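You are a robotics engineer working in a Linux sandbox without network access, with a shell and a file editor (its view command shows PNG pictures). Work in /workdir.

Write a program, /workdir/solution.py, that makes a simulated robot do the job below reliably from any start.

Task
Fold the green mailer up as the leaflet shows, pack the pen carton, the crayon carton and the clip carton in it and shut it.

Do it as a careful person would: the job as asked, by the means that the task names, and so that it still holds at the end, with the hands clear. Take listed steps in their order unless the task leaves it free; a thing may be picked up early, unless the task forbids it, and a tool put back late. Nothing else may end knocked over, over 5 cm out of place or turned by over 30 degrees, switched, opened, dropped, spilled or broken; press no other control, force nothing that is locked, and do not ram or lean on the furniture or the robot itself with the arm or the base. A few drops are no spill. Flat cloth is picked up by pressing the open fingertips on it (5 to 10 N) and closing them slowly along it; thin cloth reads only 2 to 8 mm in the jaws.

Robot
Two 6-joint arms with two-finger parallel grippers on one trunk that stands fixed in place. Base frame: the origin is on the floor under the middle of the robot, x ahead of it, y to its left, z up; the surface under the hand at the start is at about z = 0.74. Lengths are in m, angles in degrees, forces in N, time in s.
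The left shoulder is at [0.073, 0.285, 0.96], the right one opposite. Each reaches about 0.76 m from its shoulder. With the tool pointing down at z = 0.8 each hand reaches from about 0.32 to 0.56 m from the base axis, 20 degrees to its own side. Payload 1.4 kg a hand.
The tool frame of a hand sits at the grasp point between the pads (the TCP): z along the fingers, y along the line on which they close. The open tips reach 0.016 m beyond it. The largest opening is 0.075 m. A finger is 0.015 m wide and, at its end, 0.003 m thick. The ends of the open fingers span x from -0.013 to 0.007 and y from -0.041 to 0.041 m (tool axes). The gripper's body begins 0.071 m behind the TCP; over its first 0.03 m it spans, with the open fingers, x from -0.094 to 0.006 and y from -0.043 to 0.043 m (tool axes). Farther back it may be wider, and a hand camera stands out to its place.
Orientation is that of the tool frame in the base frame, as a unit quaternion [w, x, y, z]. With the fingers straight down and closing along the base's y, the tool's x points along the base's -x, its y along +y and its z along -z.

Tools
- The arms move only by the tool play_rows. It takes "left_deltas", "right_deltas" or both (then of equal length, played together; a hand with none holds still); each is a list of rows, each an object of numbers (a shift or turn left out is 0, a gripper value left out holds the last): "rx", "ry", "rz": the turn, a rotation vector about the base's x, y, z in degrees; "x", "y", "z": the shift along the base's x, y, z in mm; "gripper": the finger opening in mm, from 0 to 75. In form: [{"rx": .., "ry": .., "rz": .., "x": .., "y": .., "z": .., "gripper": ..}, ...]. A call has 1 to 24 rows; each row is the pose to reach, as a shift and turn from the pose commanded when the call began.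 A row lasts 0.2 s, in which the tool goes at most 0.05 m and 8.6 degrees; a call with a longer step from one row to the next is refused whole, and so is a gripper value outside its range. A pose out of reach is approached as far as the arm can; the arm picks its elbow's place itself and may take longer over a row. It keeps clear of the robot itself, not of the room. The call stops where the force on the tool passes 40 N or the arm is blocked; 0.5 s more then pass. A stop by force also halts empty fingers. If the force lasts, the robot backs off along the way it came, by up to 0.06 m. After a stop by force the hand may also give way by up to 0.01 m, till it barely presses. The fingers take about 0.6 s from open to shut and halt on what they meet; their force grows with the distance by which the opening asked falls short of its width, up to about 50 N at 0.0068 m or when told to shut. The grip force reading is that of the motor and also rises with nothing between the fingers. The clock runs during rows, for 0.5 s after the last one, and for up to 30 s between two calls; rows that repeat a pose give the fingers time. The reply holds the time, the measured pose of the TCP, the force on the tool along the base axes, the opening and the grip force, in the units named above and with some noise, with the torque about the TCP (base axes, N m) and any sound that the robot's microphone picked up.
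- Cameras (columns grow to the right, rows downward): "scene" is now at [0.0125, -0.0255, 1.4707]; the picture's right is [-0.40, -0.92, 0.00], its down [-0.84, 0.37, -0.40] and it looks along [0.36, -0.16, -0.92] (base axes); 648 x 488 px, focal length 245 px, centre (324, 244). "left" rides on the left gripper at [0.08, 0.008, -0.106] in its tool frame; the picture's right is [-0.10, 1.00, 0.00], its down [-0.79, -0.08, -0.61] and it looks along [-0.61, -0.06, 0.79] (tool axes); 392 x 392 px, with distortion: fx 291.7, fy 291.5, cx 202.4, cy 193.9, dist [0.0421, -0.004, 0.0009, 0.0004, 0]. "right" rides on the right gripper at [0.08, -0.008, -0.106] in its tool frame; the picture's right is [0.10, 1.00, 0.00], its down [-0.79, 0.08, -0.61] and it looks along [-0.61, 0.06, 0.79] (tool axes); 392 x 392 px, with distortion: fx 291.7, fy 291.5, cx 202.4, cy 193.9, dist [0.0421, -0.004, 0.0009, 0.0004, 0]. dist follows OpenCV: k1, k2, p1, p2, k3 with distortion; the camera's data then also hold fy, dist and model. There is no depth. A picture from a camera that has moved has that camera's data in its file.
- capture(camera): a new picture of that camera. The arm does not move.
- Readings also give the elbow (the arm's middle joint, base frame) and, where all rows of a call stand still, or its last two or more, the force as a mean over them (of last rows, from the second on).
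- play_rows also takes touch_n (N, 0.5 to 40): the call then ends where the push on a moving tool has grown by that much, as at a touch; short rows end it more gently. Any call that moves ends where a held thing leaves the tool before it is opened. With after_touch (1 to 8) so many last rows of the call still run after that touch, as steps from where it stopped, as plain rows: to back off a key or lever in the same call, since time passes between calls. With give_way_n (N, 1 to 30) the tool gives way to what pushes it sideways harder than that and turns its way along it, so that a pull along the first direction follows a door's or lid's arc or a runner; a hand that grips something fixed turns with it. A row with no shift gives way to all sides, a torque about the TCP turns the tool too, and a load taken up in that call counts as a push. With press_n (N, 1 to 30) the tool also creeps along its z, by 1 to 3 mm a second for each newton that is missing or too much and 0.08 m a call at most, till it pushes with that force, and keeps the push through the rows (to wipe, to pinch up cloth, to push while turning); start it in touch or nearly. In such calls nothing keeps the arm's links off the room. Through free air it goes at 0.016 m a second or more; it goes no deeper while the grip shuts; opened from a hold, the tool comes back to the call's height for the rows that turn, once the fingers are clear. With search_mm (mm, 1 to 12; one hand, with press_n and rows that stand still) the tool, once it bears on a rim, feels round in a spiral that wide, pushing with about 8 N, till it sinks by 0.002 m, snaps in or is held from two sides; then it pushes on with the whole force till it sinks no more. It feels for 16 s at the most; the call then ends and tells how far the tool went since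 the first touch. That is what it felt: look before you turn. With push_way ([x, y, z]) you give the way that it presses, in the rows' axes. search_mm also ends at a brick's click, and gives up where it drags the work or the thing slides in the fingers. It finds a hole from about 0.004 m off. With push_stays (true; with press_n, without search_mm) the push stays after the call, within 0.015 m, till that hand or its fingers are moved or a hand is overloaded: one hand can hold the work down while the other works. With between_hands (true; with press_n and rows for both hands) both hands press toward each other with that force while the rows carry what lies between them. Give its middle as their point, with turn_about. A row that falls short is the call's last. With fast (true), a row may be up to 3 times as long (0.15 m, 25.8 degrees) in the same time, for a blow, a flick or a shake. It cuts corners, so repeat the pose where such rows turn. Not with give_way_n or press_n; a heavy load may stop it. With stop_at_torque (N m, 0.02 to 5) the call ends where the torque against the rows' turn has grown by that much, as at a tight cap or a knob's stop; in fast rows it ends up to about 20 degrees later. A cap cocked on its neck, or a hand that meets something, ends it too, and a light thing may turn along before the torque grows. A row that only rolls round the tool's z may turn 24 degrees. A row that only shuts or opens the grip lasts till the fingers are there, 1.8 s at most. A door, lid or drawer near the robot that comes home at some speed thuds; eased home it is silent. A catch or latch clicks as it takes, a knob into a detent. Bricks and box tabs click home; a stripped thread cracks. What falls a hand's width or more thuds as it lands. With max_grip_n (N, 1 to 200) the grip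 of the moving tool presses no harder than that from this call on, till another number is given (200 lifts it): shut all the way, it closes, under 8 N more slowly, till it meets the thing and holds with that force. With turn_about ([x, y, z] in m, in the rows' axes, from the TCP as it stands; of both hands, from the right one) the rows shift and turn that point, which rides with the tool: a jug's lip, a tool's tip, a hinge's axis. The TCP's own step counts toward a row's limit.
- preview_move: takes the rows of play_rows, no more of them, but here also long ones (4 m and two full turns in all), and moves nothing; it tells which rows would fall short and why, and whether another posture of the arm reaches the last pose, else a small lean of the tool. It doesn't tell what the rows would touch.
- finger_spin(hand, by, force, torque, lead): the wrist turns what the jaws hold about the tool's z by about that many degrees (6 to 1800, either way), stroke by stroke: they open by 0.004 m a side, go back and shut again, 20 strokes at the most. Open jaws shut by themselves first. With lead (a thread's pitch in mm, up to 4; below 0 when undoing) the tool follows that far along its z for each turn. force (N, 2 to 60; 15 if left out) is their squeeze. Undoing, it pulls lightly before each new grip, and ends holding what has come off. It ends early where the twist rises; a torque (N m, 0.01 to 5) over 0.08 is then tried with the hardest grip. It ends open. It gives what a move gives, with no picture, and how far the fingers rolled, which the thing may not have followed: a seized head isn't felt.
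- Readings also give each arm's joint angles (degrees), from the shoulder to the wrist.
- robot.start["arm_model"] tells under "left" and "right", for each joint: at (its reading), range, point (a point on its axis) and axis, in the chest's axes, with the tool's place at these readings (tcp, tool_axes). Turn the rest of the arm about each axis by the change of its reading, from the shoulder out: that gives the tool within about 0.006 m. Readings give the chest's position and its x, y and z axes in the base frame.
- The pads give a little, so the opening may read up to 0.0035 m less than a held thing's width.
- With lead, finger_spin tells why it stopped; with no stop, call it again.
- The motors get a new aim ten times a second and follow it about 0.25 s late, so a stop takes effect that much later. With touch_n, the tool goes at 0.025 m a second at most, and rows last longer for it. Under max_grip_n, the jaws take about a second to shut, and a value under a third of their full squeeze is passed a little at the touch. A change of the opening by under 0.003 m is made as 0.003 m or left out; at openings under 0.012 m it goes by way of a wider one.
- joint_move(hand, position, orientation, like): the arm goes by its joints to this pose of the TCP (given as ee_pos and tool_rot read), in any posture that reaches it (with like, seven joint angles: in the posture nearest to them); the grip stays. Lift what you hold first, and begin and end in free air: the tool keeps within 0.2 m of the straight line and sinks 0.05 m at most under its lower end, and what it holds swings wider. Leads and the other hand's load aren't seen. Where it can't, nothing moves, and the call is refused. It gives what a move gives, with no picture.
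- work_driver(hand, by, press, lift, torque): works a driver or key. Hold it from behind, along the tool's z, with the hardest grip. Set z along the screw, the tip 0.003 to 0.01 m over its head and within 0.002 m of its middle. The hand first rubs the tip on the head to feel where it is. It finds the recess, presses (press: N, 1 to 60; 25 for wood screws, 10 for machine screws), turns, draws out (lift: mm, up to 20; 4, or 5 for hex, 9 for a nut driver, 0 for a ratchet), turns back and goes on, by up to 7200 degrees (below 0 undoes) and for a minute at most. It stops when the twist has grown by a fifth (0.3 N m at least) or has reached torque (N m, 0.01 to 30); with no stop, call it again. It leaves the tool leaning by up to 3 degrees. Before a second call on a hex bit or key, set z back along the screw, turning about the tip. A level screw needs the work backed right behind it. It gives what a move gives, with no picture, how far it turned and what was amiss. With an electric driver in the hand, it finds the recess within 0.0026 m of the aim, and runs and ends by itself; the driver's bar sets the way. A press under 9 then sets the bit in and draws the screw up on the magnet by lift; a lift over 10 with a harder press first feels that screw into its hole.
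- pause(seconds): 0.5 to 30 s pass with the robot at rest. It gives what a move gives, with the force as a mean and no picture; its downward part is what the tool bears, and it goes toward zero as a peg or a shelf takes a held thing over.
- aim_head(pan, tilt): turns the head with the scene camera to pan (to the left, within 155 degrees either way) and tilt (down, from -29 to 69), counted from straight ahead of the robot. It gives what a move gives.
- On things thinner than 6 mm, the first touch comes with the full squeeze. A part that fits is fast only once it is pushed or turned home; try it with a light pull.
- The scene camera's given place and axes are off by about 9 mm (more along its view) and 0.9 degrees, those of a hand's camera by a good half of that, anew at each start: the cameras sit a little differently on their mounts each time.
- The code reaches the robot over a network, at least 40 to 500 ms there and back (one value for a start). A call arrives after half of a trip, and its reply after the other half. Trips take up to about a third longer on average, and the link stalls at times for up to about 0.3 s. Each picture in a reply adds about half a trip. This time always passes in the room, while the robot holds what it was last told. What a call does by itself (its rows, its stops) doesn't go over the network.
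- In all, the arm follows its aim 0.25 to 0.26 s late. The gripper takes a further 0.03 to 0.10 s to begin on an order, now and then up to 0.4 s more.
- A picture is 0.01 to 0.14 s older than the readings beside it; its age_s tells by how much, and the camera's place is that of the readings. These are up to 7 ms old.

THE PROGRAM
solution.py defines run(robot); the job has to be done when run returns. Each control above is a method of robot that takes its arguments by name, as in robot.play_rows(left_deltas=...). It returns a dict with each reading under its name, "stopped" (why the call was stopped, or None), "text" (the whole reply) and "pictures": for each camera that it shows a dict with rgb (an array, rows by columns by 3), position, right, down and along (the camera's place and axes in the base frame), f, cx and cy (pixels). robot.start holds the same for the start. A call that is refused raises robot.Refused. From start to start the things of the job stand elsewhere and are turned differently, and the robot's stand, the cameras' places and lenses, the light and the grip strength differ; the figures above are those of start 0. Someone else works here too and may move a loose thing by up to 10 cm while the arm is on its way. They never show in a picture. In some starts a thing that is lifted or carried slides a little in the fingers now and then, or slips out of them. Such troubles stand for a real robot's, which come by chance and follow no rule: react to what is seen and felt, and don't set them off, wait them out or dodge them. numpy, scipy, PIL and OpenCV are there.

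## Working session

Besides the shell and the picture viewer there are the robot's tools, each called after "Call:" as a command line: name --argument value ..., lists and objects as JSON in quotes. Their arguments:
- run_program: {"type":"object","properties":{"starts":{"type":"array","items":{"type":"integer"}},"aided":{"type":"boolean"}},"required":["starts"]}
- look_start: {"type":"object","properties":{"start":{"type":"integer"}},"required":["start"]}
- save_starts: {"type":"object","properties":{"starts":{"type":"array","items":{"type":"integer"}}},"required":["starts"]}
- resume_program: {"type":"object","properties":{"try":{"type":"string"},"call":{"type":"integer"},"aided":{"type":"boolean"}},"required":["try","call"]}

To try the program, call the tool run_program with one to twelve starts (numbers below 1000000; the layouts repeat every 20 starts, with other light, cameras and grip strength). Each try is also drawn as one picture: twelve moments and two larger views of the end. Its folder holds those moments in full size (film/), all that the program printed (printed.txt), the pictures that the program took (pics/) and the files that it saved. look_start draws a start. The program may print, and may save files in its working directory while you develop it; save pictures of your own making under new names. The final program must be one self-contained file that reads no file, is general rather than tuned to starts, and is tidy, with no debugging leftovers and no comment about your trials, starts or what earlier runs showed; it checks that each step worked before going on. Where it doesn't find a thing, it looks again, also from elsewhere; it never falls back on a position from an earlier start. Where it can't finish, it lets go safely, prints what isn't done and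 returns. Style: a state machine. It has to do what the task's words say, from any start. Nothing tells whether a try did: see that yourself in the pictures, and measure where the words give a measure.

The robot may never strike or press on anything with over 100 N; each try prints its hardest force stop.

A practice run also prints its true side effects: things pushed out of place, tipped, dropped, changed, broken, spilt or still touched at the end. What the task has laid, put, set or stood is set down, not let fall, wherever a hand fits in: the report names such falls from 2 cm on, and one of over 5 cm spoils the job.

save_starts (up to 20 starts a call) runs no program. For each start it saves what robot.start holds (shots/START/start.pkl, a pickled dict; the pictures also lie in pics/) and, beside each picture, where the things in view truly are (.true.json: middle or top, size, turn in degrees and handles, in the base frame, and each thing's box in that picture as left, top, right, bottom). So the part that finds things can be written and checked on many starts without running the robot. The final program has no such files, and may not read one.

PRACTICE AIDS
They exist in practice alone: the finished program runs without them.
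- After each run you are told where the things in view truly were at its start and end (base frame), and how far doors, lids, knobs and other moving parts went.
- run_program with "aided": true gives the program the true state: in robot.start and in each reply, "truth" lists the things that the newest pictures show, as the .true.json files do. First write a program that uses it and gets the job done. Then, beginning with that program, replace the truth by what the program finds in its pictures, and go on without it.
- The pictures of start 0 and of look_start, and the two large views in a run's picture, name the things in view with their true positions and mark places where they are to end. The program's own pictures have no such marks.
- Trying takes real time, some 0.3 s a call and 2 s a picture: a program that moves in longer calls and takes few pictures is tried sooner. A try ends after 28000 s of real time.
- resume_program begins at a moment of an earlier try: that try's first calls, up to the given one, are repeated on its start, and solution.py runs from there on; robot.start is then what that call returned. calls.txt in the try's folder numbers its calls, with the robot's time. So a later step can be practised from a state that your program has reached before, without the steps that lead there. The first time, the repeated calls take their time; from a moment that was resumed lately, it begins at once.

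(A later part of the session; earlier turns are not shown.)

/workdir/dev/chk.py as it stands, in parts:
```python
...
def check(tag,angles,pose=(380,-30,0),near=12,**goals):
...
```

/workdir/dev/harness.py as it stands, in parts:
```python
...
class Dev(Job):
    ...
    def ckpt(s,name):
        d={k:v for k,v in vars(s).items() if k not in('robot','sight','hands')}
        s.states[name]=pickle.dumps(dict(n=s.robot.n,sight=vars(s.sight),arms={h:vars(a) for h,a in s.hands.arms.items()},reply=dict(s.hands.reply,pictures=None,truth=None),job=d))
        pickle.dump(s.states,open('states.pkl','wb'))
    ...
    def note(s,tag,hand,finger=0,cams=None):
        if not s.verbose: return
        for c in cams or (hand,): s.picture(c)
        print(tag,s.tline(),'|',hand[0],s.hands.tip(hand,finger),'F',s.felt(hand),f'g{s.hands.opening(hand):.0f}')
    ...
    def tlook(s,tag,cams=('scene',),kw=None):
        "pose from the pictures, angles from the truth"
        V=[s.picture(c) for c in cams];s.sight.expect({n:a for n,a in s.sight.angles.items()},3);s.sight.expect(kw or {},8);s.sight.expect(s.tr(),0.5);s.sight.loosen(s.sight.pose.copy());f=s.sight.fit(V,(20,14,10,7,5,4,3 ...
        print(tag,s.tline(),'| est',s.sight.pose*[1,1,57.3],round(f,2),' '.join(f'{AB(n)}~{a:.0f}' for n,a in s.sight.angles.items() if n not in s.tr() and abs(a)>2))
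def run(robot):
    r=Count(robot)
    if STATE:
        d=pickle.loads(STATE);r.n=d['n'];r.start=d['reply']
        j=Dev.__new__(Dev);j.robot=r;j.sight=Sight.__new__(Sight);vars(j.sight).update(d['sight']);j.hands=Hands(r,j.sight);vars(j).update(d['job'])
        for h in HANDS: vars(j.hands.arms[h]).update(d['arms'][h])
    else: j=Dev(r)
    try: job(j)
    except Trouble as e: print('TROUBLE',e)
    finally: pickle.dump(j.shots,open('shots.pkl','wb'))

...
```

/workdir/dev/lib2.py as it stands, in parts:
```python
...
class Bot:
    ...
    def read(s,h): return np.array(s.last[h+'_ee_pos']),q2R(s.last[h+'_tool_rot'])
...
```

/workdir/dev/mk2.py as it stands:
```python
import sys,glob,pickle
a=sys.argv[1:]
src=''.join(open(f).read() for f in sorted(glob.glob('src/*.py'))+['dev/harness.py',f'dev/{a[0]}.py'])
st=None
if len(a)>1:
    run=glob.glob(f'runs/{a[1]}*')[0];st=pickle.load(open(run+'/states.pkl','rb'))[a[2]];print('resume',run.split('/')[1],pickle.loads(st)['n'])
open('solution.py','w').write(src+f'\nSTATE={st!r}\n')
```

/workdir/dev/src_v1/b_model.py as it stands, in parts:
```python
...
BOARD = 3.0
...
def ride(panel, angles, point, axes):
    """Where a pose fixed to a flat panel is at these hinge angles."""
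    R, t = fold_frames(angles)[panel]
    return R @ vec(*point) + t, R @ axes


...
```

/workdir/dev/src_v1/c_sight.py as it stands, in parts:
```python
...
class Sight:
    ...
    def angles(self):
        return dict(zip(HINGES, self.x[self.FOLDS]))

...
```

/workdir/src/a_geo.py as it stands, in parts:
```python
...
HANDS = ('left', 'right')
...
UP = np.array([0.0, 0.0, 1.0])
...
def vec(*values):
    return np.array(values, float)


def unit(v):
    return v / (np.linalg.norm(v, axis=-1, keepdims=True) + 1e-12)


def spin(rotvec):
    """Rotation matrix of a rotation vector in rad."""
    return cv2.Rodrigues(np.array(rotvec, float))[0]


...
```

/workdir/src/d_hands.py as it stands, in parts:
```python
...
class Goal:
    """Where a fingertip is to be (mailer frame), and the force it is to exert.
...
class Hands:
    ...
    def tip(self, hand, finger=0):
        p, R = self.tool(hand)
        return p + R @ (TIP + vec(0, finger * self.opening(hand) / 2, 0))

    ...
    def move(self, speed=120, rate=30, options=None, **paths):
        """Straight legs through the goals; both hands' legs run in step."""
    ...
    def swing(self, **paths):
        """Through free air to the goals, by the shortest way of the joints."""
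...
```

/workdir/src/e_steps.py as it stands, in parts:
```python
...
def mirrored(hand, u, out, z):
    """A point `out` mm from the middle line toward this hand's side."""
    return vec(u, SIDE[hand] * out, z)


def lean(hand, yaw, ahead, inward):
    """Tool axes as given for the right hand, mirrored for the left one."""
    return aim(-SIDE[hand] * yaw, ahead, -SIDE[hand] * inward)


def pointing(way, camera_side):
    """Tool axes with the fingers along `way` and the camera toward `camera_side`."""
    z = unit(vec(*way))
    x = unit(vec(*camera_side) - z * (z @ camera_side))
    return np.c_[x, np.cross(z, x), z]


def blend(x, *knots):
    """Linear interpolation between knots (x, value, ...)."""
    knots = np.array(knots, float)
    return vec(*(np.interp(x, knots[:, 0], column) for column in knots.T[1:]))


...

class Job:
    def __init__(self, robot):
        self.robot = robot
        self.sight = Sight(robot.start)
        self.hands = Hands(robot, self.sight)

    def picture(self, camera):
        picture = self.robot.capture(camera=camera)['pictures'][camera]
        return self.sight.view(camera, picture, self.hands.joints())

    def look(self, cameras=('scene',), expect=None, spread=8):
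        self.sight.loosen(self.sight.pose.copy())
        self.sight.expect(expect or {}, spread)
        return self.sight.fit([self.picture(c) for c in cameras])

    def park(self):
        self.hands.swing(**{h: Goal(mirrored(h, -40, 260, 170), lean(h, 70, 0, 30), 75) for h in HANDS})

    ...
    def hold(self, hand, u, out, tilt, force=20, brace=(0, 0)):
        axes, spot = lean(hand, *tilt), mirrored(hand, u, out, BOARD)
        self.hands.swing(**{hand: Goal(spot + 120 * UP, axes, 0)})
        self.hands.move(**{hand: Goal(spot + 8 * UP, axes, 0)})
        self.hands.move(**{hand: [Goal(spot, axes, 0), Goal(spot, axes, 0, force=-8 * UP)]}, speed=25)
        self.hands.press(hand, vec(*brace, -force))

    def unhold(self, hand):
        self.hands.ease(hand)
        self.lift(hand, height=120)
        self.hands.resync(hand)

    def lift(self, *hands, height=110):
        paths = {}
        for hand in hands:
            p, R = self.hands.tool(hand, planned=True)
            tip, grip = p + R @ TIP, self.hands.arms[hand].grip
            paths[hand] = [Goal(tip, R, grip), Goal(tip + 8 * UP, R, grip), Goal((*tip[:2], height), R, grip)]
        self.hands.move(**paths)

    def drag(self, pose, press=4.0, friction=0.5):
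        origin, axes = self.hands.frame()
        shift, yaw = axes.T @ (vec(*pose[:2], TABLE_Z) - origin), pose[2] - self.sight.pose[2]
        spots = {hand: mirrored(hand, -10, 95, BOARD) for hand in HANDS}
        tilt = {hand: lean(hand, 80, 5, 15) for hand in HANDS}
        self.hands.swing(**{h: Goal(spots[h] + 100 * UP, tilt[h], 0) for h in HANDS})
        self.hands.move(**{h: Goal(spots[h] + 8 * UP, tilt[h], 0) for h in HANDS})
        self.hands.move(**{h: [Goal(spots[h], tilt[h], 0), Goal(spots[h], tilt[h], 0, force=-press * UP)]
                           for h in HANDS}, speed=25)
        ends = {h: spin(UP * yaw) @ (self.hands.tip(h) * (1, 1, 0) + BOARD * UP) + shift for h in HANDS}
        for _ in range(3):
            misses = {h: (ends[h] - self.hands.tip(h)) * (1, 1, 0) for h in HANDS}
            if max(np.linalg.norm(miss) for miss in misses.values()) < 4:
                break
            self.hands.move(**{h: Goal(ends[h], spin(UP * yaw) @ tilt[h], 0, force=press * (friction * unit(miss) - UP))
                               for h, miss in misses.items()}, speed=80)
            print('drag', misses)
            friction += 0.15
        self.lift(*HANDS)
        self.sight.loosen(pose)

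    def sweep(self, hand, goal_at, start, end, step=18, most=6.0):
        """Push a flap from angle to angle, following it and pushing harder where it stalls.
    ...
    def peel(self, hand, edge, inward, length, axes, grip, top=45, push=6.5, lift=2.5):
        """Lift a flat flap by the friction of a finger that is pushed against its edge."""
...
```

View /workdir/start0/pics/000_scene.png

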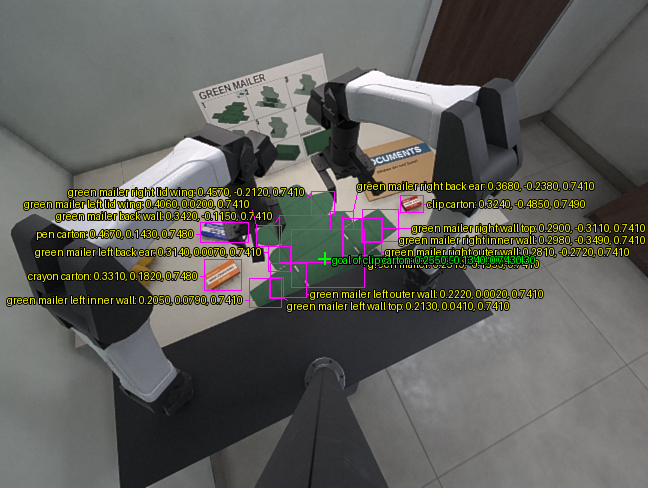

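```bash
cd /workdir; python - <<'E'
import re
s=open('dev/harness.py').read()
s=s.replace("def run(robot):","""    def look(s,cameras=('scene',),expect=None,spread=8):
        if AIDED: return s.tlook('  look',cameras,expect)
        return Job.look(s,cameras,expect,spread)
AIDED=True
def run(robot):""")
open('dev/harness.py','w').write(s)
s=open('src/e_steps.py').read()
s=s.replace("class Job:\n",'''def on_wall(hinge, angle, radius, v):
    """A point on a wall that turns about the line u = hinge, and the way it moves there.

    The angle counts from the +u direction upward.
    """
    a = np.radians(angle)
    return vec(hinge + radius * np.cos(a), v, BOARD / 2 + radius * np.sin(a)), vec(-np.sin(a), 0, np.cos(a))


class Job:
''')
open('src/e_steps.py','w').write(s)
E
cat > src/f_walls.py <<'E'

    # -- front and back wall

    def free_wing(self):
        """Peel the right lid wing up a little, so that a finger can get under it."""
        self.hold('left', 188, 40, (80, 25, 20), 18, (0, -2.5))
        axes = lean('right', 0, 10, 10)
        self.hands.swing(right=Goal((190, -165, 80), axes, 60, -1))
        self.look(('scene', 'right'))
        self.peel('right', (194, -154.5), (0, 1), 62, axes, 60)
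        self.look(('scene', 'right'), {'right lid wing': 14})

    @staticmethod
    def fork(hinge, angle, force=0.0, v=-101, grip=20):
        """The right hand's lower finger under the lid, which is raised about this hinge."""
        p, n = on_wall(hinge, angle, 172 - hinge, v)
        way = blend(angle, (0, 0.15, 0.82, -0.55), (45, 0, 0.87, -0.5))
        return Goal(p + 2 * n, pointing(way, np.cross(n, way)), grip, -1, force * n)

    def scoop(self):
        axes = self.fork(0, 0).axes
        self.hands.swing(right=Goal((178, -190, 60), axes, 36, -1))
        self.hands.move(right=Goal((178, -176, 12), axes, 36, -1))
        self.hands.move(right=Goal((178, -168, 4), axes, 36, -1), speed=25)
        self.hands.move(right=Goal((172, -103, 6), axes, 20, -1), speed=60)
        self.note('under', 'right', -1)

    def crease_front(self):
        """With the front wall held down, lift all the rest, so that the wall stays raised."""
        self.hold('left', -95, 20, (72, 0, 25), 16)
        self.look()
        self.hands.move(right=[self.fork(-56.5, a, 1.5) for a in (10, 25, 45, 66)])
        self.note('up', 'right', -1, ('scene',))
        self.hands.move(right=[self.fork(-56.5, a) for a in (45, 25, 12)])
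        self.unhold('left')
        self.look(('scene',), {'front wall': 22})

    def lift_back(self):
        self.hold('left', -25, -65, (85, 22, 22), 22)
        self.look()
        self.hands.move(right=[self.fork(56.5, a, 2 + a / 100) for a in (30, 50, 70, 90, 110)], speed=80)
        self.note('up', 'right', -1, ('scene',))
        self.hands.move(right=[self.fork(56.5, 80), self.fork(56.5, 50, grip=40), self.fork(56.5, 50, v=-190, grip=40)])
        self.look(('scene', 'right'), {'back wall': 50})

    @staticmethod
    def behind_back(angle, force=0.0, v=-62, radius=68, way=None):
        p, n = on_wall(56.5, angle, radius, v)
        way = way or blend(angle, (45, -0.18, 0.9, -0.37), (90, -0.27, 0.8, -0.52), (130, -0.33, 0.67, -0.67))
        return Goal(p - 7 * n, pointing(way, np.cross(UP, way)), 0, 0, force * (n + 0.2 * vec(n[2], 0, -n[0])))

    def bend_back(self):
        start, push, side = self.sight.angles['back wall'], self.behind_back, (0, 0.93, -0.36)

        def pushing(angle, extra=0.0):
            return push(angle, extra + blend(angle, (start, 0), (108, 2.5), (120, 6), (135, 8), (160, 9))[0])
        self.hands.swing(right=push(start, 0, -205, 90, side))
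        self.hands.move(right=[push(start - 14, 0, -170, 72, side), push(start - 14)], speed=80)
        self.hands.move(right=[pushing(a) for a in (70, 90, 108)])
        self.sweep('right', pushing, 108, 145, step=11)
        self.hands.move(right=[push(130, 2), push(110), push(80), push(60), push(60, 0, -180, 80, side)])
        self.unhold('left')
        self.park()
        self.look(('scene', 'left', 'right'), {'back wall': 70, 'lid': -25})
E
cat > dev/k5.py <<'E'
exec(open('dev/chk.py').read())
P=(345,-30,0)
def HG(h,u,o,t,f,b=(0,0)): return Goal(mirrored(h,u,o,3),lean(h,*t),0,force=(*b,-f))
L=HG('left',188,40,(80,25,20),18,(0,-2.5))
check('peel',{},P,left=L,right=Goal((194,-154,0),lean('right',0,10,10),60,-1,(0,6.5,-2.5)))
check('peel2',{},P,left=L,right=Goal((194,-136,44),lean('right',0,10,10),60,-1,(0,6.5,-2.5)))
check('scoop',{},P,left=L,right=Job.fork(56.5,0))
L=HG('left',-95,20,(72,0,25),16)
for a in (0,25,45,66): check(a,{},P,left=L,right=Job.fork(-56.5,a,1.5))
L=HG('left',-25,-65,(85,22,22),22)
for a in (0,50,90,110): check(a,{'back wall':a-10,'front wall':22},P,left=L,right=Job.fork(56.5,a,3))
for a in (108,125,145): check(a,{'back wall':a,'front wall':22,'lid':-50},P,left=L,right=Job.behind_back(a,8))
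E
cat dev/base.py; python dev/k5.py
```

```text
import glob,pickle
exec(''.join(open(f).read() for f in sorted(glob.glob('/workdir/src/*.py'))))
np.set_printoptions(precision=1,suppress=True,linewidth=170)
def ik(hand,tip,R,pose=(350,-30),q=None):
    q,m=inverse(hand,vec(*pose,740)+tip-R@TIP,R,np.radians([20,35,85,60,90,0]) if q is None else q)
    P=forward(hand,q)[2]
    return q,f'q={np.degrees(q).round()} miss={m:.0f} J4at={P[3].round()} J5at={P[4].round()}'
def frame(z,x):
    z=unit(vec(*z));x=vec(*x);x=unit(x-z*(x@z));return np.c_[x,np.cross(z,x),z]
peel: [l] [r] gap 84/57 (corner-rail)
peel2: [l] [r] gap 79/57 (corner-rail)
scoop: [l] [r bodyz24] gap 89/82 (corner-tip)
0: [l robot7] [r bodyz24] gap 171/171 (corner-cam)
25: [l robot7] [r] gap 163/161 (corner-tip)
45: [l robot7] [r] gap 118/112 (J5m-tip)
66: [l robot7] [r] gap 62/58 (J5m-tip)
0: [l robot15] [r bodyz24] gap 85/85 (corner-cam)
50: [l robot15] [r] gap 110/101 (corner-tip)
90: [l robot15] [r f-1>rlw:6] gap 27/17 (corner-tip)
110: [l robot15] [r f-1>rlw:0] gap 3/2 (J5m-corner)
108: [l robot15] [r body>lid:2 body>rlw:0 body>tf:10 f+1>bw:8 f+1>lid:0 f+1>rlw:0 f-1>bw:7 f-1>lid:0 f-1>rlw:0 tip+1>bw:0 tip+1>lid:0 tip-1>bw:0 tip-1>lid:1] gap 68/42 (corner-f1)
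125: [l robot15] [r body>lid:4 body>rlw:0 f+1>bw:11 f+1>lid:0 f+1>rlw:0 f-1>bw:9 f-1>lid:3 f-1>rlw:6 tip+1>bw:0 tip+1>lid:0 tip-1>bw:0 tip-1>lid:1] gap 59/27 (f1-tip)
145: [l robot15 body>lid:5 body>rlw:4] [r f+1>lid:5 f-1>bw:10 f-1>lid:7 tip+1>bw:2 tip+1>lid:0 tip-1>bw:1 tip-1>lid:1] gap 46/10 (corner-tip)
```

```bash
cd /workdir; python - <<'E'
s=open('src/e_steps.py').read()
a=s.index("        for _ in range(3):\n            misses");b=s.index("        self.lift(*HANDS)")
s=s[:a]+'''        for _ in range(3):
            misses = {h: (ends[h] - self.hands.tip(h)) * (1, 1, 0) for h in HANDS}
            if max(np.linalg.norm(miss) for miss in misses.values()) < 8:
                break
            self.hands.move(**{h: Goal(ends[h], spin(UP * yaw) @ tilt[h], 0,
                                       force=press * (friction * miss / max(np.linalg.norm(miss), 8) - UP))
                               for h, miss in misses.items()}, speed=80)
            friction += 0.1
'''+s[b:]
s=s.replace("press=4.0, friction=0.5","press=4.0, friction=0.45")
open('src/e_steps.py','w').write(s)
s=open('src/f_walls.py').read()
s=s.replace("(30, 50, 70, 90, 110)","(30, 50, 70, 90, 104)").replace("-25, -65, (85, 22, 22), 22","-25, -55, (85, 20, 22), 22")
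open('src/f_walls.py','w').write(s)
E
cat > dev/z1.py <<'E'
def job(j):
    j.drag((355,-35,0));j.park();j.look();j.ckpt('drag')
    j.free_wing();j.ckpt('wing')
    j.scoop();j.unhold('left');j.ckpt('under')
    j.crease_front();j.ckpt('creased')
    j.lift_back();j.ckpt('lifted')
    j.bend_back();j.ckpt('back')
E
python dev/mk2.py z1 020 cal
```

```text
resume 020_start8 27
```

Call:
resume_program --try "020_start8" --call 27 --aided true

```text
start 8: the program ran to its end; ended at 145 s after 68 calls; force stops 0; side effects: pen mailer is still touched; picture: runs/039_start8/film.png
truly, at the start (base frame, m): green mailer middle [0.373, -0.047, 0.741], turned -86.0 degrees; pen carton middle [0.566, 0.187, 0.748], turned -64.0 degrees; green mailer inside top [0.377, -0.047, 0.743], turned -86.0 degrees; crayon carton middle [0.404, 0.281, 0.748], turned -97.0 degrees; clip carton middle [0.422, -0.38, 0.749], turned -116.0 degrees; green mailer right front ear middle [0.291, -0.179, 0.741], turned to -0.0 degrees (shut 90.0, open 0.0); green mailer front wall middle [0.28, -0.054, 0.741], turned to 0.0 degrees (shut 90.0, open 0.0); green mailer right outer wall middle [0.383, -0.187, 0.741], turned to -0.0 degrees (shut 90.0, open 0.0); green mailer right wall top middle [0.386, -0.226, 0.741], turned to 0.0 degrees (shut 90.0, open 0.0); green mailer right inner wall middle [0.389, -0.265, 0.741], turned to 0.0 degrees (shut 90.0, open 0.0); green mailer right back ear middle [0.473, -0.165, 0.741], turned to 0.0 degrees (shut 90.0, open 0.0); green mailer back wall middle [0.466, -0.04, 0.741], turned to -0.0 degrees (shut 90.0, open 0.0); green mailer left front ear middle [0.272, 0.071, 0.741], turned to -0.0 degrees (shut 90.0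, open 0.0); green mailer left outer wall middle [0.363, 0.093, 0.741], turned to -0.0 degrees (shut 90.0, open 0.0); green mailer right lid wing middle [0.565, -0.152, 0.741], turned to 0.0 degrees (shut 90.0, open 0.0); green mailer left back ear middle [0.455, 0.085, 0.741], turned to 0.0 degrees (shut 90.0, open 0.0)
truly, at the end (base frame, m): green mailer middle [0.367, -0.045, 0.741], turned -88.0 degrees; pen carton middle [0.566, 0.187, 0.748], turned -64.0 degrees; green mailer inside top [0.371, -0.045, 0.743], turned -88.0 degrees; crayon carton middle [0.404, 0.281, 0.748], turned -97.0 degrees; clip carton middle [0.422, -0.38, 0.749], turned -116.0 degrees; green mailer front wall middle [0.276, -0.049, 0.754], turned to 20.7 degrees (shut 90.0, open 0.0); green mailer right lid wing middle [0.513, -0.157, 0.837], turned to 20.4 degrees (shut 90.0, open 0.0); green mailer right outer wall middle [0.373, -0.185, 0.742], turned to 0.6 degrees (shut 90.0, open 0.0); green mailer right front ear middle [0.283, -0.174, 0.754], turned to 0.0 degrees (shut 90.0, open 0.0); green mailer right back ear middle [0.454, -0.167, 0.766], turned to 0.0 degrees (shut 90.0, open 0.0); green mailer back wall middle [0.449, -0.042, 0.767], turned to 44.0 degrees (shut 90.0, open 0.0); green mailer right wall top middle [0.374, -0.225, 0.742], turned to -0.0 degrees (shut 90.0, open 0.0); green mailer right inner wall middle [0.376, -0.264, 0.743], turned to -0.0 degrees (shut 90.0, open 0.0); green mailer left front ear middle [0.272, 0.076, 0.754], turned to 0.1 degrees (shut 90.0, open 0.0); green mailer left outer wall middle [0.361, 0.095, 0.742], turned to 0.6 degrees (shut 90.0, open 0.0); green mailer lid middle [0.515, -0.039, 0.831], turned to 0.8 degrees (shut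 90.0, open 0.0)
truly, parts that move: green mailer right front ear turns from 90 (shut) to 0 (open) degrees: -0 at the start, -0 to -0 on the way, 0 at the end; green mailer front wall turns from 90 (shut) to 0 (open) degrees: 0 at the start, 0 to 59.5 on the way, 20.7 at the end; green mailer right outer wall turns from 90 (shut) to 0 (open) degrees: -0 at the start, -0 to 1.6 on the way, 0.6 at the end; green mailer right wall top turns from 90 (shut) to 0 (open) degrees: 0 at the start, 0 to 0 on the way, -0 at the end; green mailer right inner wall turns from 90 (shut) to 0 (open) degrees: 0 at the start, 0 to 0 on the way, -0 at the end; green mailer right back ear turns from 90 (shut) to 0 (open) degrees: 0 at the start, 0 to 0 on the way, 0 at the end; green mailer back wall turns from 90 (shut) to 0 (open) degrees: -0 at the start, -0.3 to 102.6 on the way, 44 at the end; green mailer left front ear turns from 90 (shut) to 0 (open) degrees: -0 at the start, -0 to 0.1 on the way, 0.1 at the end
  look  @368,-45,2 | est [359.7 -36.3   3.7] 0.97 fw~3
  look  @369,-45,2 | est [362.5 -35.9   3.9] 0.93 fw~3
landed  @371,-46,2 | r [ 194.6 -162.3    2.1] F [ 0.3  0.9 -4.6] g60
slid  @371,-46,2 | r [ 193.6 -152.5    2.5] F [ 0.   3.  -3.5] g60
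engaged  @371,-46,2 | r [ 193.3 -150.5    2.5] F [ 0.2  6.8 -4. ] g60
peeled rlw=45 @371,-46,2 | r [ 193.2 -132.1   48.1] F [ 0.4  7.2 -4.5] g60
  look rlw=19 @371,-46,2 | est [365.  -36.3   4. ] 0.88 fw~3
under rlw=26 @371,-46,2 | r [ 171.8 -105.2    3.5] F [ 0.4  1.1 -0.5] g20
  look rlw=25 @367,-46,3 | est [361.4 -35.9   5. ] 0.86 
up bw=8 fw=60 lid=3 rlw=28 @339,-47,3 tilt60 | r [  31.8 -107.3  206.3] F [-0.5  3.1 -0.1] g20
  look fw=20 rlw=22 @364,-44,3 tilt14 | est [359.4 -33.9   5. ] 0.24 
  look bw=16 fw=21 lid=4 rlw=35 @366,-45,2 | est [359.7 -35.7   4.5] 0.7 
up bw=103 fw=21 lid=5 rlw=14 @366,-45,2 | r [  24.  -107.9  110.9] F [-1.6  3.5 -2.1] g20
  look bw=44 fw=21 rlw=20 @367,-45,2 | est [359.8 -35.9   4.6] 0.84 
TROUBLE the right hand cannot reach [ 126. -205.   59.]: [-11.  84.  30.  88.  26. -34.]
```

```bash
cd /workdir; cat > dev/k6.py <<'E'
exec(open('dev/chk.py').read())
A={'back wall':44,'front wall':21,'right lid wing':20}
for P in ((345,-30,0),(365,-40,4)):
  print(P)
  for way in ((0,.93,-.36),(.2,.9,-.36),(.1,.85,-.5)):
    for a,v,r in ((44,-205,80),(30,-170,72),(30,-120,68),(30,-62,68)):
        check(f'{way} {v}',A,P,right=Job.behind_back(a,0,v,r,way))
  check('push',A,P,right=Job.behind_back(30))
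E
python dev/k6.py
```

```text
(345, -30, 0)
(0, 0.93, -0.36) -205: [r J4lim8]
(0, 0.93, -0.36) -170: [r bodyz23]
(0, 0.93, -0.36) -120: [r bodyz21 f+1>rbe:8 f-1>rbe:12 tip+1>rbe:9]
(0, 0.93, -0.36) -62: [r bodyz21 body>rlw:0 f+1>bw:3 f+1>lid:0 f+1>rbe:4 f+1>rlw:0 f-1>bw:6 f-1>lid:9 f-1>rbe:4 f-1>rlw:11 tip+1>bw:9 tip+1>lid:12]
(0.2, 0.9, -0.36) -205: [r]
(0.2, 0.9, -0.36) -170: [r bodyz23]
(0.2, 0.9, -0.36) -120: [r bodyz21 f+1>rbe:4 f-1>rbe:6 tip+1>rbe:8]
(0.2, 0.9, -0.36) -62: [r bodyz21 body>rbe:1 body>rlw:0 f+1>bw:0 f+1>lid:0 f+1>rbe:0 f+1>rlw:0 f-1>bw:1 f-1>lid:9 f-1>rbe:0 f-1>rlw:11 tip+1>bw:8 tip+1>lid:11]
(0.1, 0.85, -0.5) -205: [r]
(0.1, 0.85, -0.5) -170: [r]
(0.1, 0.85, -0.5) -120: [r f+1>rbe:5 f-1>rbe:7 tip+1>rbe:8 tip-1>rbe:12]
(0.1, 0.85, -0.5) -62: [r body>rbe:8 body>rlw:0 f+1>bw:0 f+1>lid:0 f+1>rbe:2 f+1>rlw:0 f-1>bw:0 f-1>lid:4 f-1>rbe:0 f-1>rlw:4 root>rlw:8 tip+1>bw:8 tip+1>lid:10 tip-1>bw:12]
push: [r bodyz22 body>rlw:0 f+1>bw:7 f+1>lid:2 f+1>rlw:0 f-1>bw:11 tip+1>bw:11 tip+1>lid:12]
(365, -40, 4)
(0, 0.93, -0.36) -205: [r IK 2.]: [-12.  87.  27.  88.  26. -34.]]
(0, 0.93, -0.36) -170: [r IK 1.]: [ -8.  94.  19.  88.  24. -29.]]
(0, 0.93, -0.36) -120: [r bodyz21 f+1>rbe:8 f-1>rbe:12 tip+1>rbe:9]
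(0, 0.93, -0.36) -62: [r bodyz21 body>rlw:0 f+1>bw:3 f+1>lid:0 f+1>rbe:4 f+1>rlw:0 f-1>bw:6 f-1>lid:9 f-1>rbe:4 f-1>rlw:11 tip+1>bw:9 tip+1>lid:12]
(0.2, 0.9, -0.36) -205: [r]
(0.2, 0.9, -0.36) -170: [r bodyz23]
(0.2, 0.9, -0.36) -120: [r bodyz21 f+1>rbe:4 f-1>rbe:6 tip+1>rbe:8]
(0.2, 0.9, -0.36) -62: [r bodyz21 body>rbe:1 body>rlw:0 f+1>bw:0 f+1>lid:0 f+1>rbe:0 f+1>rlw:0 f-1>bw:1 f-1>lid:9 f-1>rbe:0 f-1>rlw:11 tip+1>bw:8 tip+1>lid:11]
(0.1, 0.85, -0.5) -205: [r]
(0.1, 0.85, -0.5) -170: [r]
(0.1, 0.85, -0.5) -120: [r f+1>rbe:5 f-1>rbe:7 tip+1>rbe:8 tip-1>rbe:12]
(0.1, 0.85, -0.5) -62: [r body>rbe:8 body>rlw:0 f+1>bw:0 f+1>lid:0 f+1>rbe:2 f+1>rlw:0 f-1>bw:0 f-1>lid:4 f-1>rbe:0 f-1>rlw:4 root>rlw:8 tip+1>bw:8 tip+1>lid:10 tip-1>bw:12]
push: [r IK 9.]: [  6.  91.  22.  85.  24. -21.]]
```

```bash
cd /workdir; python - <<'E'
s=open('src/f_walls.py').read()
s=s.replace("way = way or blend(angle, (45, -0.18, 0.9, -0.37), (90, -0.27, 0.8, -0.52), (130, -0.33, 0.67, -0.67))",
"way = blend(angle, (40, 0.03, 0.9, -0.4), (90, -0.25, 0.8, -0.52), (130, -0.33, 0.67, -0.67)) + (ahead, 0, 0)")
s=s.replace("radius=68, way=None","radius=68, ahead=0.0")
s=s.replace("start, push, side = self.sight.angles['back wall'], self.behind_back, (0, 0.93, -0.36)","start, push = self.sight.angles['back wall'], self.behind_back")
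s=s.replace("push(start, 0, -205, 90, side)","push(start, 0, -205, 85, 0.17)").replace("push(start - 14, 0, -170, 72, side)","push(start - 14, 0, -170, 72, 0.15)").replace("push(60, 0, -180, 80, side)","push(55, 0, -180, 80, 0.2)")
open('src/f_walls.py','w').write(s)
E
cat > dev/k6.py <<'E'
exec(open('dev/chk.py').read())
A={'back wall':44,'front wall':21,'right lid wing':20}
for P in ((365,-40,4),(355,50,-3)):
  print(P)
  for a in ((44,0,-205,85,.17),(30,0,-170,72,.15),(30,0,-120,70,.08),(30,0),(50,1),(70,1),(90,2),(110,3),(130,8),(55,0,-180,80,.2)):
        check(f'{a}',dict(A,**{'back wall':max(44,a[0])}),P,near=1,right=Job.behind_back(*a))
E
python dev/k6.py
```

```text
(365, -40, 4)
(44, 0, -205, 85, 0.17): [r]
(30, 0, -170, 72, 0.15): [r bodyz27]
(30, 0, -120, 70, 0.08): [r bodyz26]
(30, 0): [r bodyz25 body>rlw:0 f+1>lid:0 f+1>rlw:0]
(50, 1): [r f+1>bw:0 f+1>lid:0 f+1>rlw:0 f-1>bw:0 f-1>lid:0 f-1>rbe:0 f-1>rlw:0 tip+1>bw:0 tip+1>lid:0 tip-1>bw:0]
(70, 1): [r body>rlw:0 f+1>lid:0 f+1>rlw:0 f-1>lid:0 f-1>rlw:0 tip+1>bw:0 tip+1>lid:0 tip-1>bw:0]
(90, 2): [r J4lim11 tip+1>bw:0 tip+1>lid:0 tip-1>bw:0]
(110, 3): [r tip+1>bw:0 tip+1>lid:0 tip-1>bw:0]
(130, 8): [r tip+1>bw:1 tip-1>bw:0]
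(55, 0, -180, 80, 0.2): [r]
(355, 50, -3)
(44, 0, -205, 85, 0.17): [r]
(30, 0, -170, 72, 0.15): [r bodyz27]
(30, 0, -120, 70, 0.08): [r bodyz26]
(30, 0): [r bodyz25 body>rlw:0 f+1>lid:0 f+1>rlw:0]
(50, 1): [r f+1>bw:0 f+1>lid:0 f+1>rlw:0 f-1>bw:0 f-1>lid:0 f-1>rbe:0 f-1>rlw:0 tip+1>bw:0 tip+1>lid:0 tip-1>bw:0]
(70, 1): [r body>rlw:0 f+1>lid:0 f+1>rlw:0 f-1>lid:0 f-1>rlw:0 tip+1>bw:0 tip+1>lid:0 tip-1>bw:0]
(90, 2): [r tip+1>bw:0 tip+1>lid:0 tip-1>bw:0]
(110, 3): [r tip+1>bw:0 tip+1>lid:0 tip-1>bw:0]
(130, 8): [r tip+1>bw:1 tip-1>bw:0]
(55, 0, -180, 80, 0.2): [r]
```

```bash
cd /workdir; cat >> src/f_walls.py <<'E'

    def bend_front(self):
        self.hold('left', 18, 20, (72, 0, 25), 24, (-2, 0))
        self.look()
        start = self.sight.angles['front wall']
        depth = min(73 * np.sin(np.radians(start)) - 4, 16)

        def push(angle, extra=None, back=0, up=0):
            p, n = on_wall(-56.5, 180 - angle, 73, -68)
            n, out = -n, unit(p - vec(-56.5, -68, BOARD / 2))
            axes = lean('right', 90, *blend(angle, (20, 18, 18), (45, 25, 20), (90, 30, 25)))
            way = axes[:, 2] if axes[:, 2] @ n < 0 else -out
            normal, inward = blend(angle, (start, 0, 2.5), (start + 15, 2.5, 3.5), (50, 3.6, 2.5), (70, 4, 0),
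                                   (100, 4.5, -0.5), (135, 7, -1.2), (150, 9, -1.5))
            force = 0 * n if extra is None else (normal + extra) * n - inward * out
            return Goal(p - 1.5 * n + depth * way - vec(back, 0, -up), axes, blend(angle, (45, 50), (90, 34))[0], 1, force)
        self.hands.swing(right=push(start, back=10, up=50))
        self.hands.move(right=push(start, back=10), speed=60)
        self.hands.move(right=[push(start), push(start, 0)], speed=50)
        self.note('engaged', 'right', 1)
        self.hands.move(right=[push(a, 0) for a in np.linspace(start, 90, 9)[1:]])
        self.note('up', 'right', 1, ('scene', 'right'))
        self.sweep('right', push, 90, 145, step=14)
        self.hands.move(right=[push(120, -4), push(95, -4), push(70), push(65, back=25)])
        self.hands.move(right=push(65, back=25, up=70))
        self.unhold('left')
        self.park()
        self.look(('scene', 'left', 'right'), {'front wall': 72})
E
cat > dev/z2.py <<'E'
def job(j):
    j.bend_back();j.ckpt('back')
    j.drag((385,-35,0));j.park();j.look();j.ckpt('dragged')
    j.bend_front();j.ckpt('front')
E
python dev/mk2.py z2 039 lifted
```

```text
resume 039_start8 95
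```

Call:
resume_program --try "039_start8" --call 95 --aided true

```text
start 8: the program ran to its end; ended at 235 s after 71 calls; force stops 0; side effects: none; picture: runs/040_start8/film.png
truly, at the start (base frame, m): green mailer middle [0.373, -0.047, 0.741], turned -86.0 degrees; pen carton middle [0.566, 0.187, 0.748], turned -64.0 degrees; green mailer inside top [0.377, -0.047, 0.743], turned -86.0 degrees; crayon carton middle [0.404, 0.281, 0.748], turned -97.0 degrees; clip carton middle [0.422, -0.38, 0.749], turned -116.0 degrees; green mailer right front ear middle [0.291, -0.179, 0.741], turned to -0.0 degrees (shut 90.0, open 0.0); green mailer front wall middle [0.28, -0.054, 0.741], turned to 0.0 degrees (shut 90.0, open 0.0); green mailer right outer wall middle [0.383, -0.187, 0.741], turned to -0.0 degrees (shut 90.0, open 0.0); green mailer right wall top middle [0.386, -0.226, 0.741], turned to 0.0 degrees (shut 90.0, open 0.0); green mailer right inner wall middle [0.389, -0.265, 0.741], turned to 0.0 degrees (shut 90.0, open 0.0); green mailer right back ear middle [0.473, -0.165, 0.741], turned to 0.0 degrees (shut 90.0, open 0.0); green mailer back wall middle [0.466, -0.04, 0.741], turned to -0.0 degrees (shut 90.0, open 0.0); green mailer left front ear middle [0.272, 0.071, 0.741], turned to -0.0 degrees (shut 90.0, open 0.0); green mailer left outer wall middle [0.363, 0.093, 0.741], turned to -0.0 degrees (shut 90.0, open 0.0); green mailer right lid wing middle [0.565, -0.152, 0.741], turned to 0.0 degrees (shut 90.0, open 0.0); green mailer left back ear middle [0.455, 0.085, 0.741], turned to 0.0 degrees (shut 90.0, open 0.0)
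truly, at the end (base frame, m): green mailer middle [0.391, -0.047, 0.741], turned -86.0 degrees; pen carton middle [0.566, 0.187, 0.748], turned -64.0 degrees; green mailer inside top [0.395, -0.047, 0.743], turned -86.0 degrees; crayon carton middle [0.404, 0.281, 0.748], turned -97.0 degrees; clip carton middle [0.422, -0.38, 0.749], turned -116.0 degrees; green mailer left inner wall middle [0.376, 0.171, 0.742], turned to -0.0 degrees (shut 90.0, open 0.0); green mailer right inner wall middle [0.405, -0.266, 0.742], turned to -0.0 degrees (shut 90.0, open 0.0); green mailer right front ear middle [0.331, -0.177, 0.774], turned to -0.6 degrees (shut 90.0, open 0.0); green mailer left wall top middle [0.378, 0.132, 0.742], turned to -0.0 degrees (shut 90.0, open 0.0); green mailer right wall top middle [0.403, -0.227, 0.742], turned to 0.0 degrees (shut 90.0, open 0.0); green mailer left front ear middle [0.314, 0.073, 0.774], turned to -0.6 degrees (shut 90.0, open 0.0); green mailer left lid wing middle [0.493, 0.079, 0.856], turned to 0.2 degrees (shut 90.0, open 0.0); green mailer right lid wing middle [0.502, -0.157, 0.861], turned to 20.0 degrees (shut 90.0, open 0.0); green mailer left outer wall middle [0.381, 0.093, 0.742], turned to 0.0 degrees (shut 90.0, open 0.0); green mailer right outer wall middle [0.4, -0.187, 0.741], turned to 0.0 degrees (shut 90.0, open 0.0); green mailer left back ear middle [0.451, 0.082, 0.774], turned to -1.0 degrees (shut 90.0, open 0.0)
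truly, parts that move: green mailer right front ear turns from 90 (shut) to 0 (open) degrees: -0 at the start, -7.2 to -0 on the way, -0.6 at the end; green mailer front wall turns from 90 (shut) to 0 (open) degrees: 0 at the start, 0 to 138.7 on the way, 70.3 at the end; green mailer right outer wall turns from 90 (shut) to 0 (open) degrees: -0 at the start, -0 to 1.6 on the way, 0 at the end; green mailer right wall top turns from 90 (shut) to 0 (open) degrees: 0 at the start, 0 to 0 on the way, 0 at the end; green mailer right inner wall turns from 90 (shut) to 0 (open) degrees: 0 at the start, 0 to 0 on the way, -0 at the end; green mailer right back ear turns from 90 (shut) to 0 (open) degrees: 0 at the start, -11.5 to 1.4 on the way, -1 at the end; green mailer back wall turns from 90 (shut) to 0 (open) degrees: -0 at the start, -0.3 to 140.7 on the way, 70.1 at the end; green mailer left front ear turns from 90 (shut) to 0 (open) degrees: -0 at the start, -7.2 to 0.1 on the way, -0.6 at the end
  a122/119+0.0 bw=122 fw=21 lid=-9 rlw=20 tf=-3 @368,-45,3 | r [ 24.7 -63.3  65.8] F [-4.9  0.7 -2.6] g0
  a131/133+-0.8 bw=130 fw=21 lid=-18 rlw=20 tf=-6 @368,-45,3 | r [ 16.1 -63.   59.4] F [-6.4  1.1 -5.3] g0
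  a137/142+-0.8 bw=136 fw=21 lbe=-2 lid=-27 rbe=-2 rlw=20 tf=-6 @368,-45,3 | r [ 12.1 -62.8  52.2] F [-6.2  1.7 -7.1] g0
  a140/147+-0.3 bw=138 fw=21 lbe=-7 lid=-30 rbe=-7 rlw=20 tf=-6 @368,-46,3 | r [ 10.7 -62.1  48.4] F [-6.7  1.4 -7.9] g0
  a141/147+0.4 bw=139 fw=21 lbe=-9 lid=-31 rbe=-9 rlw=20 tf=-6 @368,-46,3 | r [  9.6 -62.2  47.7] F [-7.3  1.3 -8.2] g0
  a142/147+1.0 bw=140 fw=21 lbe=-11 lid=-33 rbe=-11 rlw=20 tf=-6 @368,-46,3 | r [  8.7 -62.4  46.8] F [-7.9  0.8 -8.1] g0
  a143/147+1.5 bw=141 fw=21 lbe=-12 lid=-33 rbe=-12 rlw=20 tf=-6 @368,-46,3 | r [  8.2 -62.4  46.4] F [-8.   0.7 -8.1] g0
  look rlw=20 @366,-43,3 | est [359.2 -32.    5. ] 0.62 fw~22 bw~75 lid~-15
  look rlw=20 @385,-45,1 | est [378.5 -33.1   2.6] 0.97 fw~17 bw~72 lid~-17
  look bw=70 fw=21 lid=-14 @385,-45,1 | est [377.6 -33.2   2.6] 0.82 tf~-3 rlw~21
engaged bw=70 fw=25 lid=-14 @385,-45,1 | r [-116.   -64.2   12.6] F [ 1.9  0.4 -0.6] g50
up bw=70 fw=82 lid=-14 @391,-48,4 | r [-54.2 -70.1  61.1] F [ 8.2  2.3 -6.5] g34
  a111/104+0.0 bw=70 fw=100 lid=-14 rlw=20 @392,-48,4 | r [-35.6 -69.3  61. ] F [ 4.3  0.6 -0.9] g34
  a130/125+-1.3 bw=70 fw=122 lid=-14 rlw=20 @392,-48,4 | r [-15.2 -68.4  53.6] F [ 4.2  0.5 -3.2] g34
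  a145/144+-2.0 bw=70 fw=139 lfe=-7 lid=-14 rfe=-7 rlw=20 @392,-48,4 | r [ -2.1 -67.5  42.4] F [  8.3   2.  -10.6] g34
  look rlw=20 @391,-47,4 | est [383.4 -34.4   5.9] 0.73 fw~71 bw~71 lid~-15
```

```bash
cd /workdir; ls runs/040_start8 runs/040_start8/film; python dev/show.py 040 -3: 560
```

```text
runs/040_start8:
calls.txt
film
film.png
pics
printed.txt
shots.pkl
solution.py
states.pkl

runs/040_start8/film:
00_35s.png
01_52s.png
02_76s.png
03_95s.png
04_115s.png
05_148s.png
06_156s.png
07_161s.png
08_188s.png
09_206s.png
10_219s.png
11_235s.png
runs/040_start8 3
```

View /workdir/v/a.png

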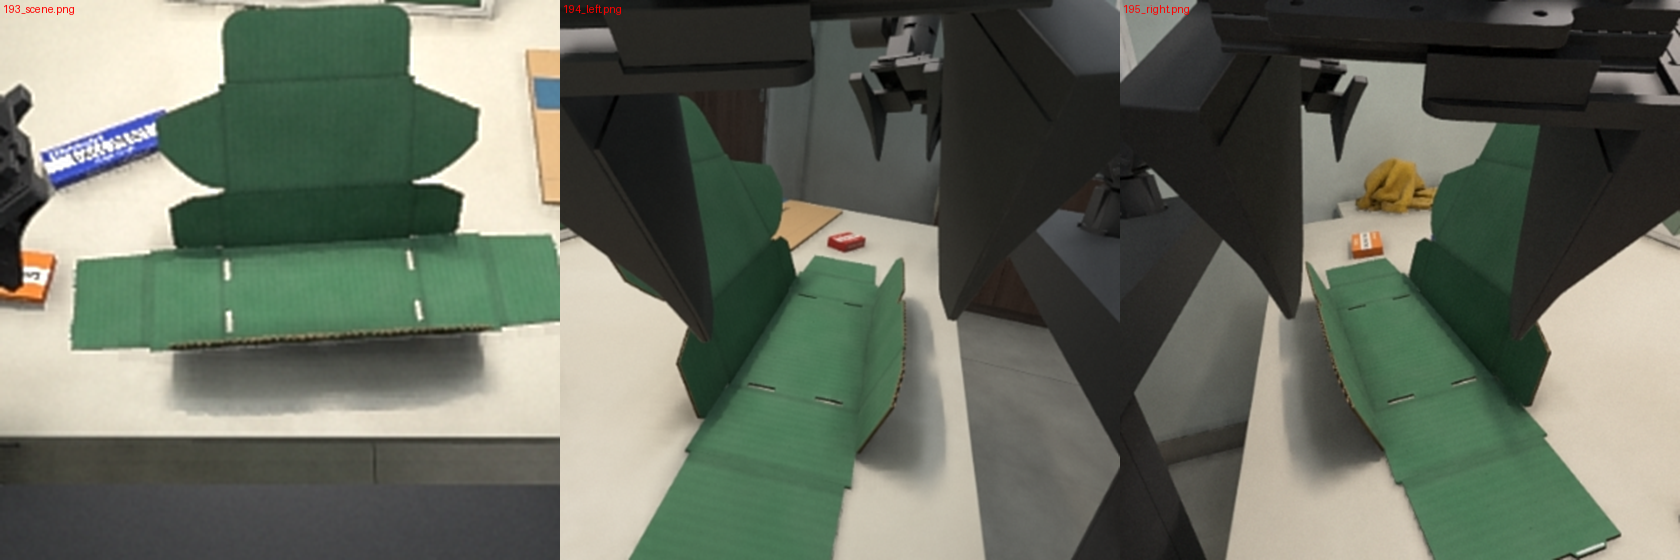

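```bash
cd /workdir; cat > src/g_sides.py <<'E'

    # -- ears and side walls

    def on_ear(self, hand, wall, angle, extra=None, radius=36, clear=5):
        """The shut fingers, from the side, against the outer face of an ear."""
        ear, ahead = f'{hand} {wall} ear', 1 if wall == 'back' else -1
        stand = self.sight.angles[f'{wall} wall'] + (0 if extra is None else 6 * np.cos(np.radians(angle)))
        p, R = ride(ear, {f'{wall} wall': stand, ear: angle},
                    mirrored(hand, ahead * 81, 100 + radius, -clear), np.eye(3))
        force = 0 if extra is None else extra + 1 + angle / 60
        return Goal(p, lean(hand, 90, 8, 45), 0, 0, force * R[:, 2])

    def fold_ear(self, hand, wall):
        def push(angle, extra):
            return self.on_ear(hand, wall, angle, extra)
        start = self.sight.angles[f'{hand} {wall} ear']
        outside = self.on_ear(hand, wall, start, radius=75, clear=16)
        outside.tip[2] += 25
        self.hands.swing(**{hand: outside})
        self.hands.move(**{hand: [self.on_ear(hand, wall, start, clear=14)]}, speed=80)
        self.note('behind', hand, 0, ('scene',))
        self.hands.move(**{hand: [push(a, 0) for a in np.linspace(start, 90, 5)[1:]]}, speed=80)
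        self.note('in', hand, 0, ('scene',))
        self.sweep(hand, push, 90, 138, step=24)
        away = self.on_ear(hand, wall, 75, clear=45)
        away.tip[2] = 70
        self.hands.move(**{hand: [push(110, -2), self.on_ear(hand, wall, 80), away]}, speed=80)
E
cat > dev/k7.py <<'E'
exec(open('dev/chk.py').read())
A={'back wall':70,'front wall':70,'lid':-14,'right lid wing':20};P=(385,-35,0)
def HG(h,u,o,t,f,b=(0,0)): return Goal(mirrored(h,u,o,3),lean(h,*t),0,force=(*b,-f))
j=Job.__new__(Job);j.sight=type('S',(),{'angles':A})
L=HG('left',0,20,(80,5,25),20)
for w in ('front','back'):
  for a,kw in ((0,dict(radius=75,clear=16)),(0,dict(clear=14)),(25,dict(extra=0)),(50,dict(extra=0)),(90,dict(extra=0)),(115,dict(extra=0)),(140,dict(extra=0))):
    g=j.on_ear('right',w,a,**kw);check(f'{w} {a} {g.tip.round()}',dict(A,**{f'right {w} ear':a}),P,near=6,right=g,left=L)
E
python dev/k7.py
```

```text
front 0 [ -81. -175.   19.]: [r camz31] [l] gap 117/117 (corner-corner)
front 0 [ -79. -136.   19.]: [r camz31 f+1>rfe:5 f-1>rfe:0 tip-1>rfe:5] [l] gap 79/79 (corner-corner)
front 25 [ -54. -135.   28.]: [r f+1>rfe:0 f-1>rfe:0 tip+1>rfe:0 tip-1>rfe:0] [l] gap 83/83 (corner-corner)
front 50 [ -41. -128.   32.]: [r f+1>rfe:0 f-1>rfe:0 tip+1>rfe:0 tip-1>rfe:0] [l] gap 81/81 (corner-corner)
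front 90 [ -31. -107.   37.]: [r f+1>rfe:2 f-1>rfe:2 tip+1>rfe:0 tip-1>rfe:0] [l] gap 66/63 (corner-tip)
front 115 [-33. -91.  38.]: [r f+1>rfe:2 f-1>rfe:4 tip+1>rfe:0 tip-1>rfe:1] [l] gap 57/46 (corner-tip)
front 140 [-41. -77.  35.]: [r f+1>rfe:2 tip+1>rfe:0 tip-1>rfe:1] [l] gap 45/33 (corner-corner)
back 0 [  81. -175.   19.]: [r camz31] [l] gap 123/123 (corner-corner)
back 0 [  79. -136.   19.]: [r camz31 body>rlw:1 f+1>rbe:0 f-1>rbe:0 f-1>rlw:5 tip+1>rbe:1 tip-1>rbe:5] [l] gap 89/89 (corner-corner)
back 25 [  54. -135.   28.]: [r f+1>rbe:0 f-1>rbe:0 tip+1>rbe:0 tip-1>rbe:0] [l] gap 78/75 (corner-corner)
back 50 [  41. -128.   32.]: [r f+1>rbe:0 f-1>rbe:0 tip+1>rbe:0 tip-1>rbe:0] [l] gap 69/66 (corner-corner)
back 90 [  31. -107.   37.]: [r f+1>rbe:2 f-1>rbe:2 tip+1>rbe:0 tip-1>rbe:0] [l] gap 50/49 (corner-corner)
back 115 [ 33. -91.  38.]: [r f-1>rbe:5 tip+1>rbe:1 tip-1>rbe:0] [l] gap 38/38 (corner-corner)
back 140 [ 41. -77.  35.]: [r tip+1>rbe:2 tip-1>rbe:0] [l] gap 30/30 (corner-corner)
```

```bash
cd /workdir; python - <<'E'
s=open('src/g_sides.py').read()
s=s.replace("lean(hand, 90, 8, 45)","lean(hand, 90, 6 - 8 * ahead, 45)").replace("radius=75, clear=16","radius=75, clear=26").replace("start, clear=14","start, clear=24")
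open('src/g_sides.py','w').write(s)
E
sed -i 's/radius=75,clear=16/radius=75,clear=26/;s/dict(clear=14)/dict(clear=24)/' dev/k7.py; python dev/k7.py | grep -E " (0|140) "
cat > dev/z3.py <<'E'
def job(j):
    j.hold('left',0,20,(80,5,25),20);j.look()
    for w in ('front','back'):
        j.fold_ear('right',w);j.look(('scene','right'),{f'right {w} ear':72})
    j.ckpt('ears')
E
python dev/mk2.py z3 040 front
```

```text
front 0 [ -91. -175.   15.]: [r camz23] [l] gap 121/121 (corner-corner)
front 0 [ -89. -136.   16.]: [r camz24] [l] gap 84/84 (corner-corner)
front 140 [-41. -77.  35.]: [r f+1>rfe:0 f-1>rfe:4 tip+1>rfe:0 tip-1>rfe:1] [l] gap 43/32 (corner-corner)
back 0 [  91. -175.   15.]: [r camz30] [l] gap 130/130 (corner-corner)
back 0 [  89. -136.   16.]: [r camz31 body>rlw:0 f+1>rbe:3 f+1>rlw:0 f-1>rlw:2] [l] gap 92/92 (corner-corner)
back 140 [ 41. -77.  35.]: [r body>rlw:1 f-1>rbe:4 tip+1>rbe:1 tip-1>rbe:0] [l] gap 46/46 (corner-corner)
resume 040_start8 166
```

```bash
cd /workdir; python - <<'E'
s=open('src/g_sides.py').read()
s=s.replace("        return Goal(p, lean(hand, 90, 6 - 8","        p[2] = max(p[2], 24)\n        return Goal(p, lean(hand, 90, 6 - 8")
open('src/g_sides.py','w').write(s)
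E
python dev/mk2.py z3 040 front
```

```text
resume 040_start8 166
```

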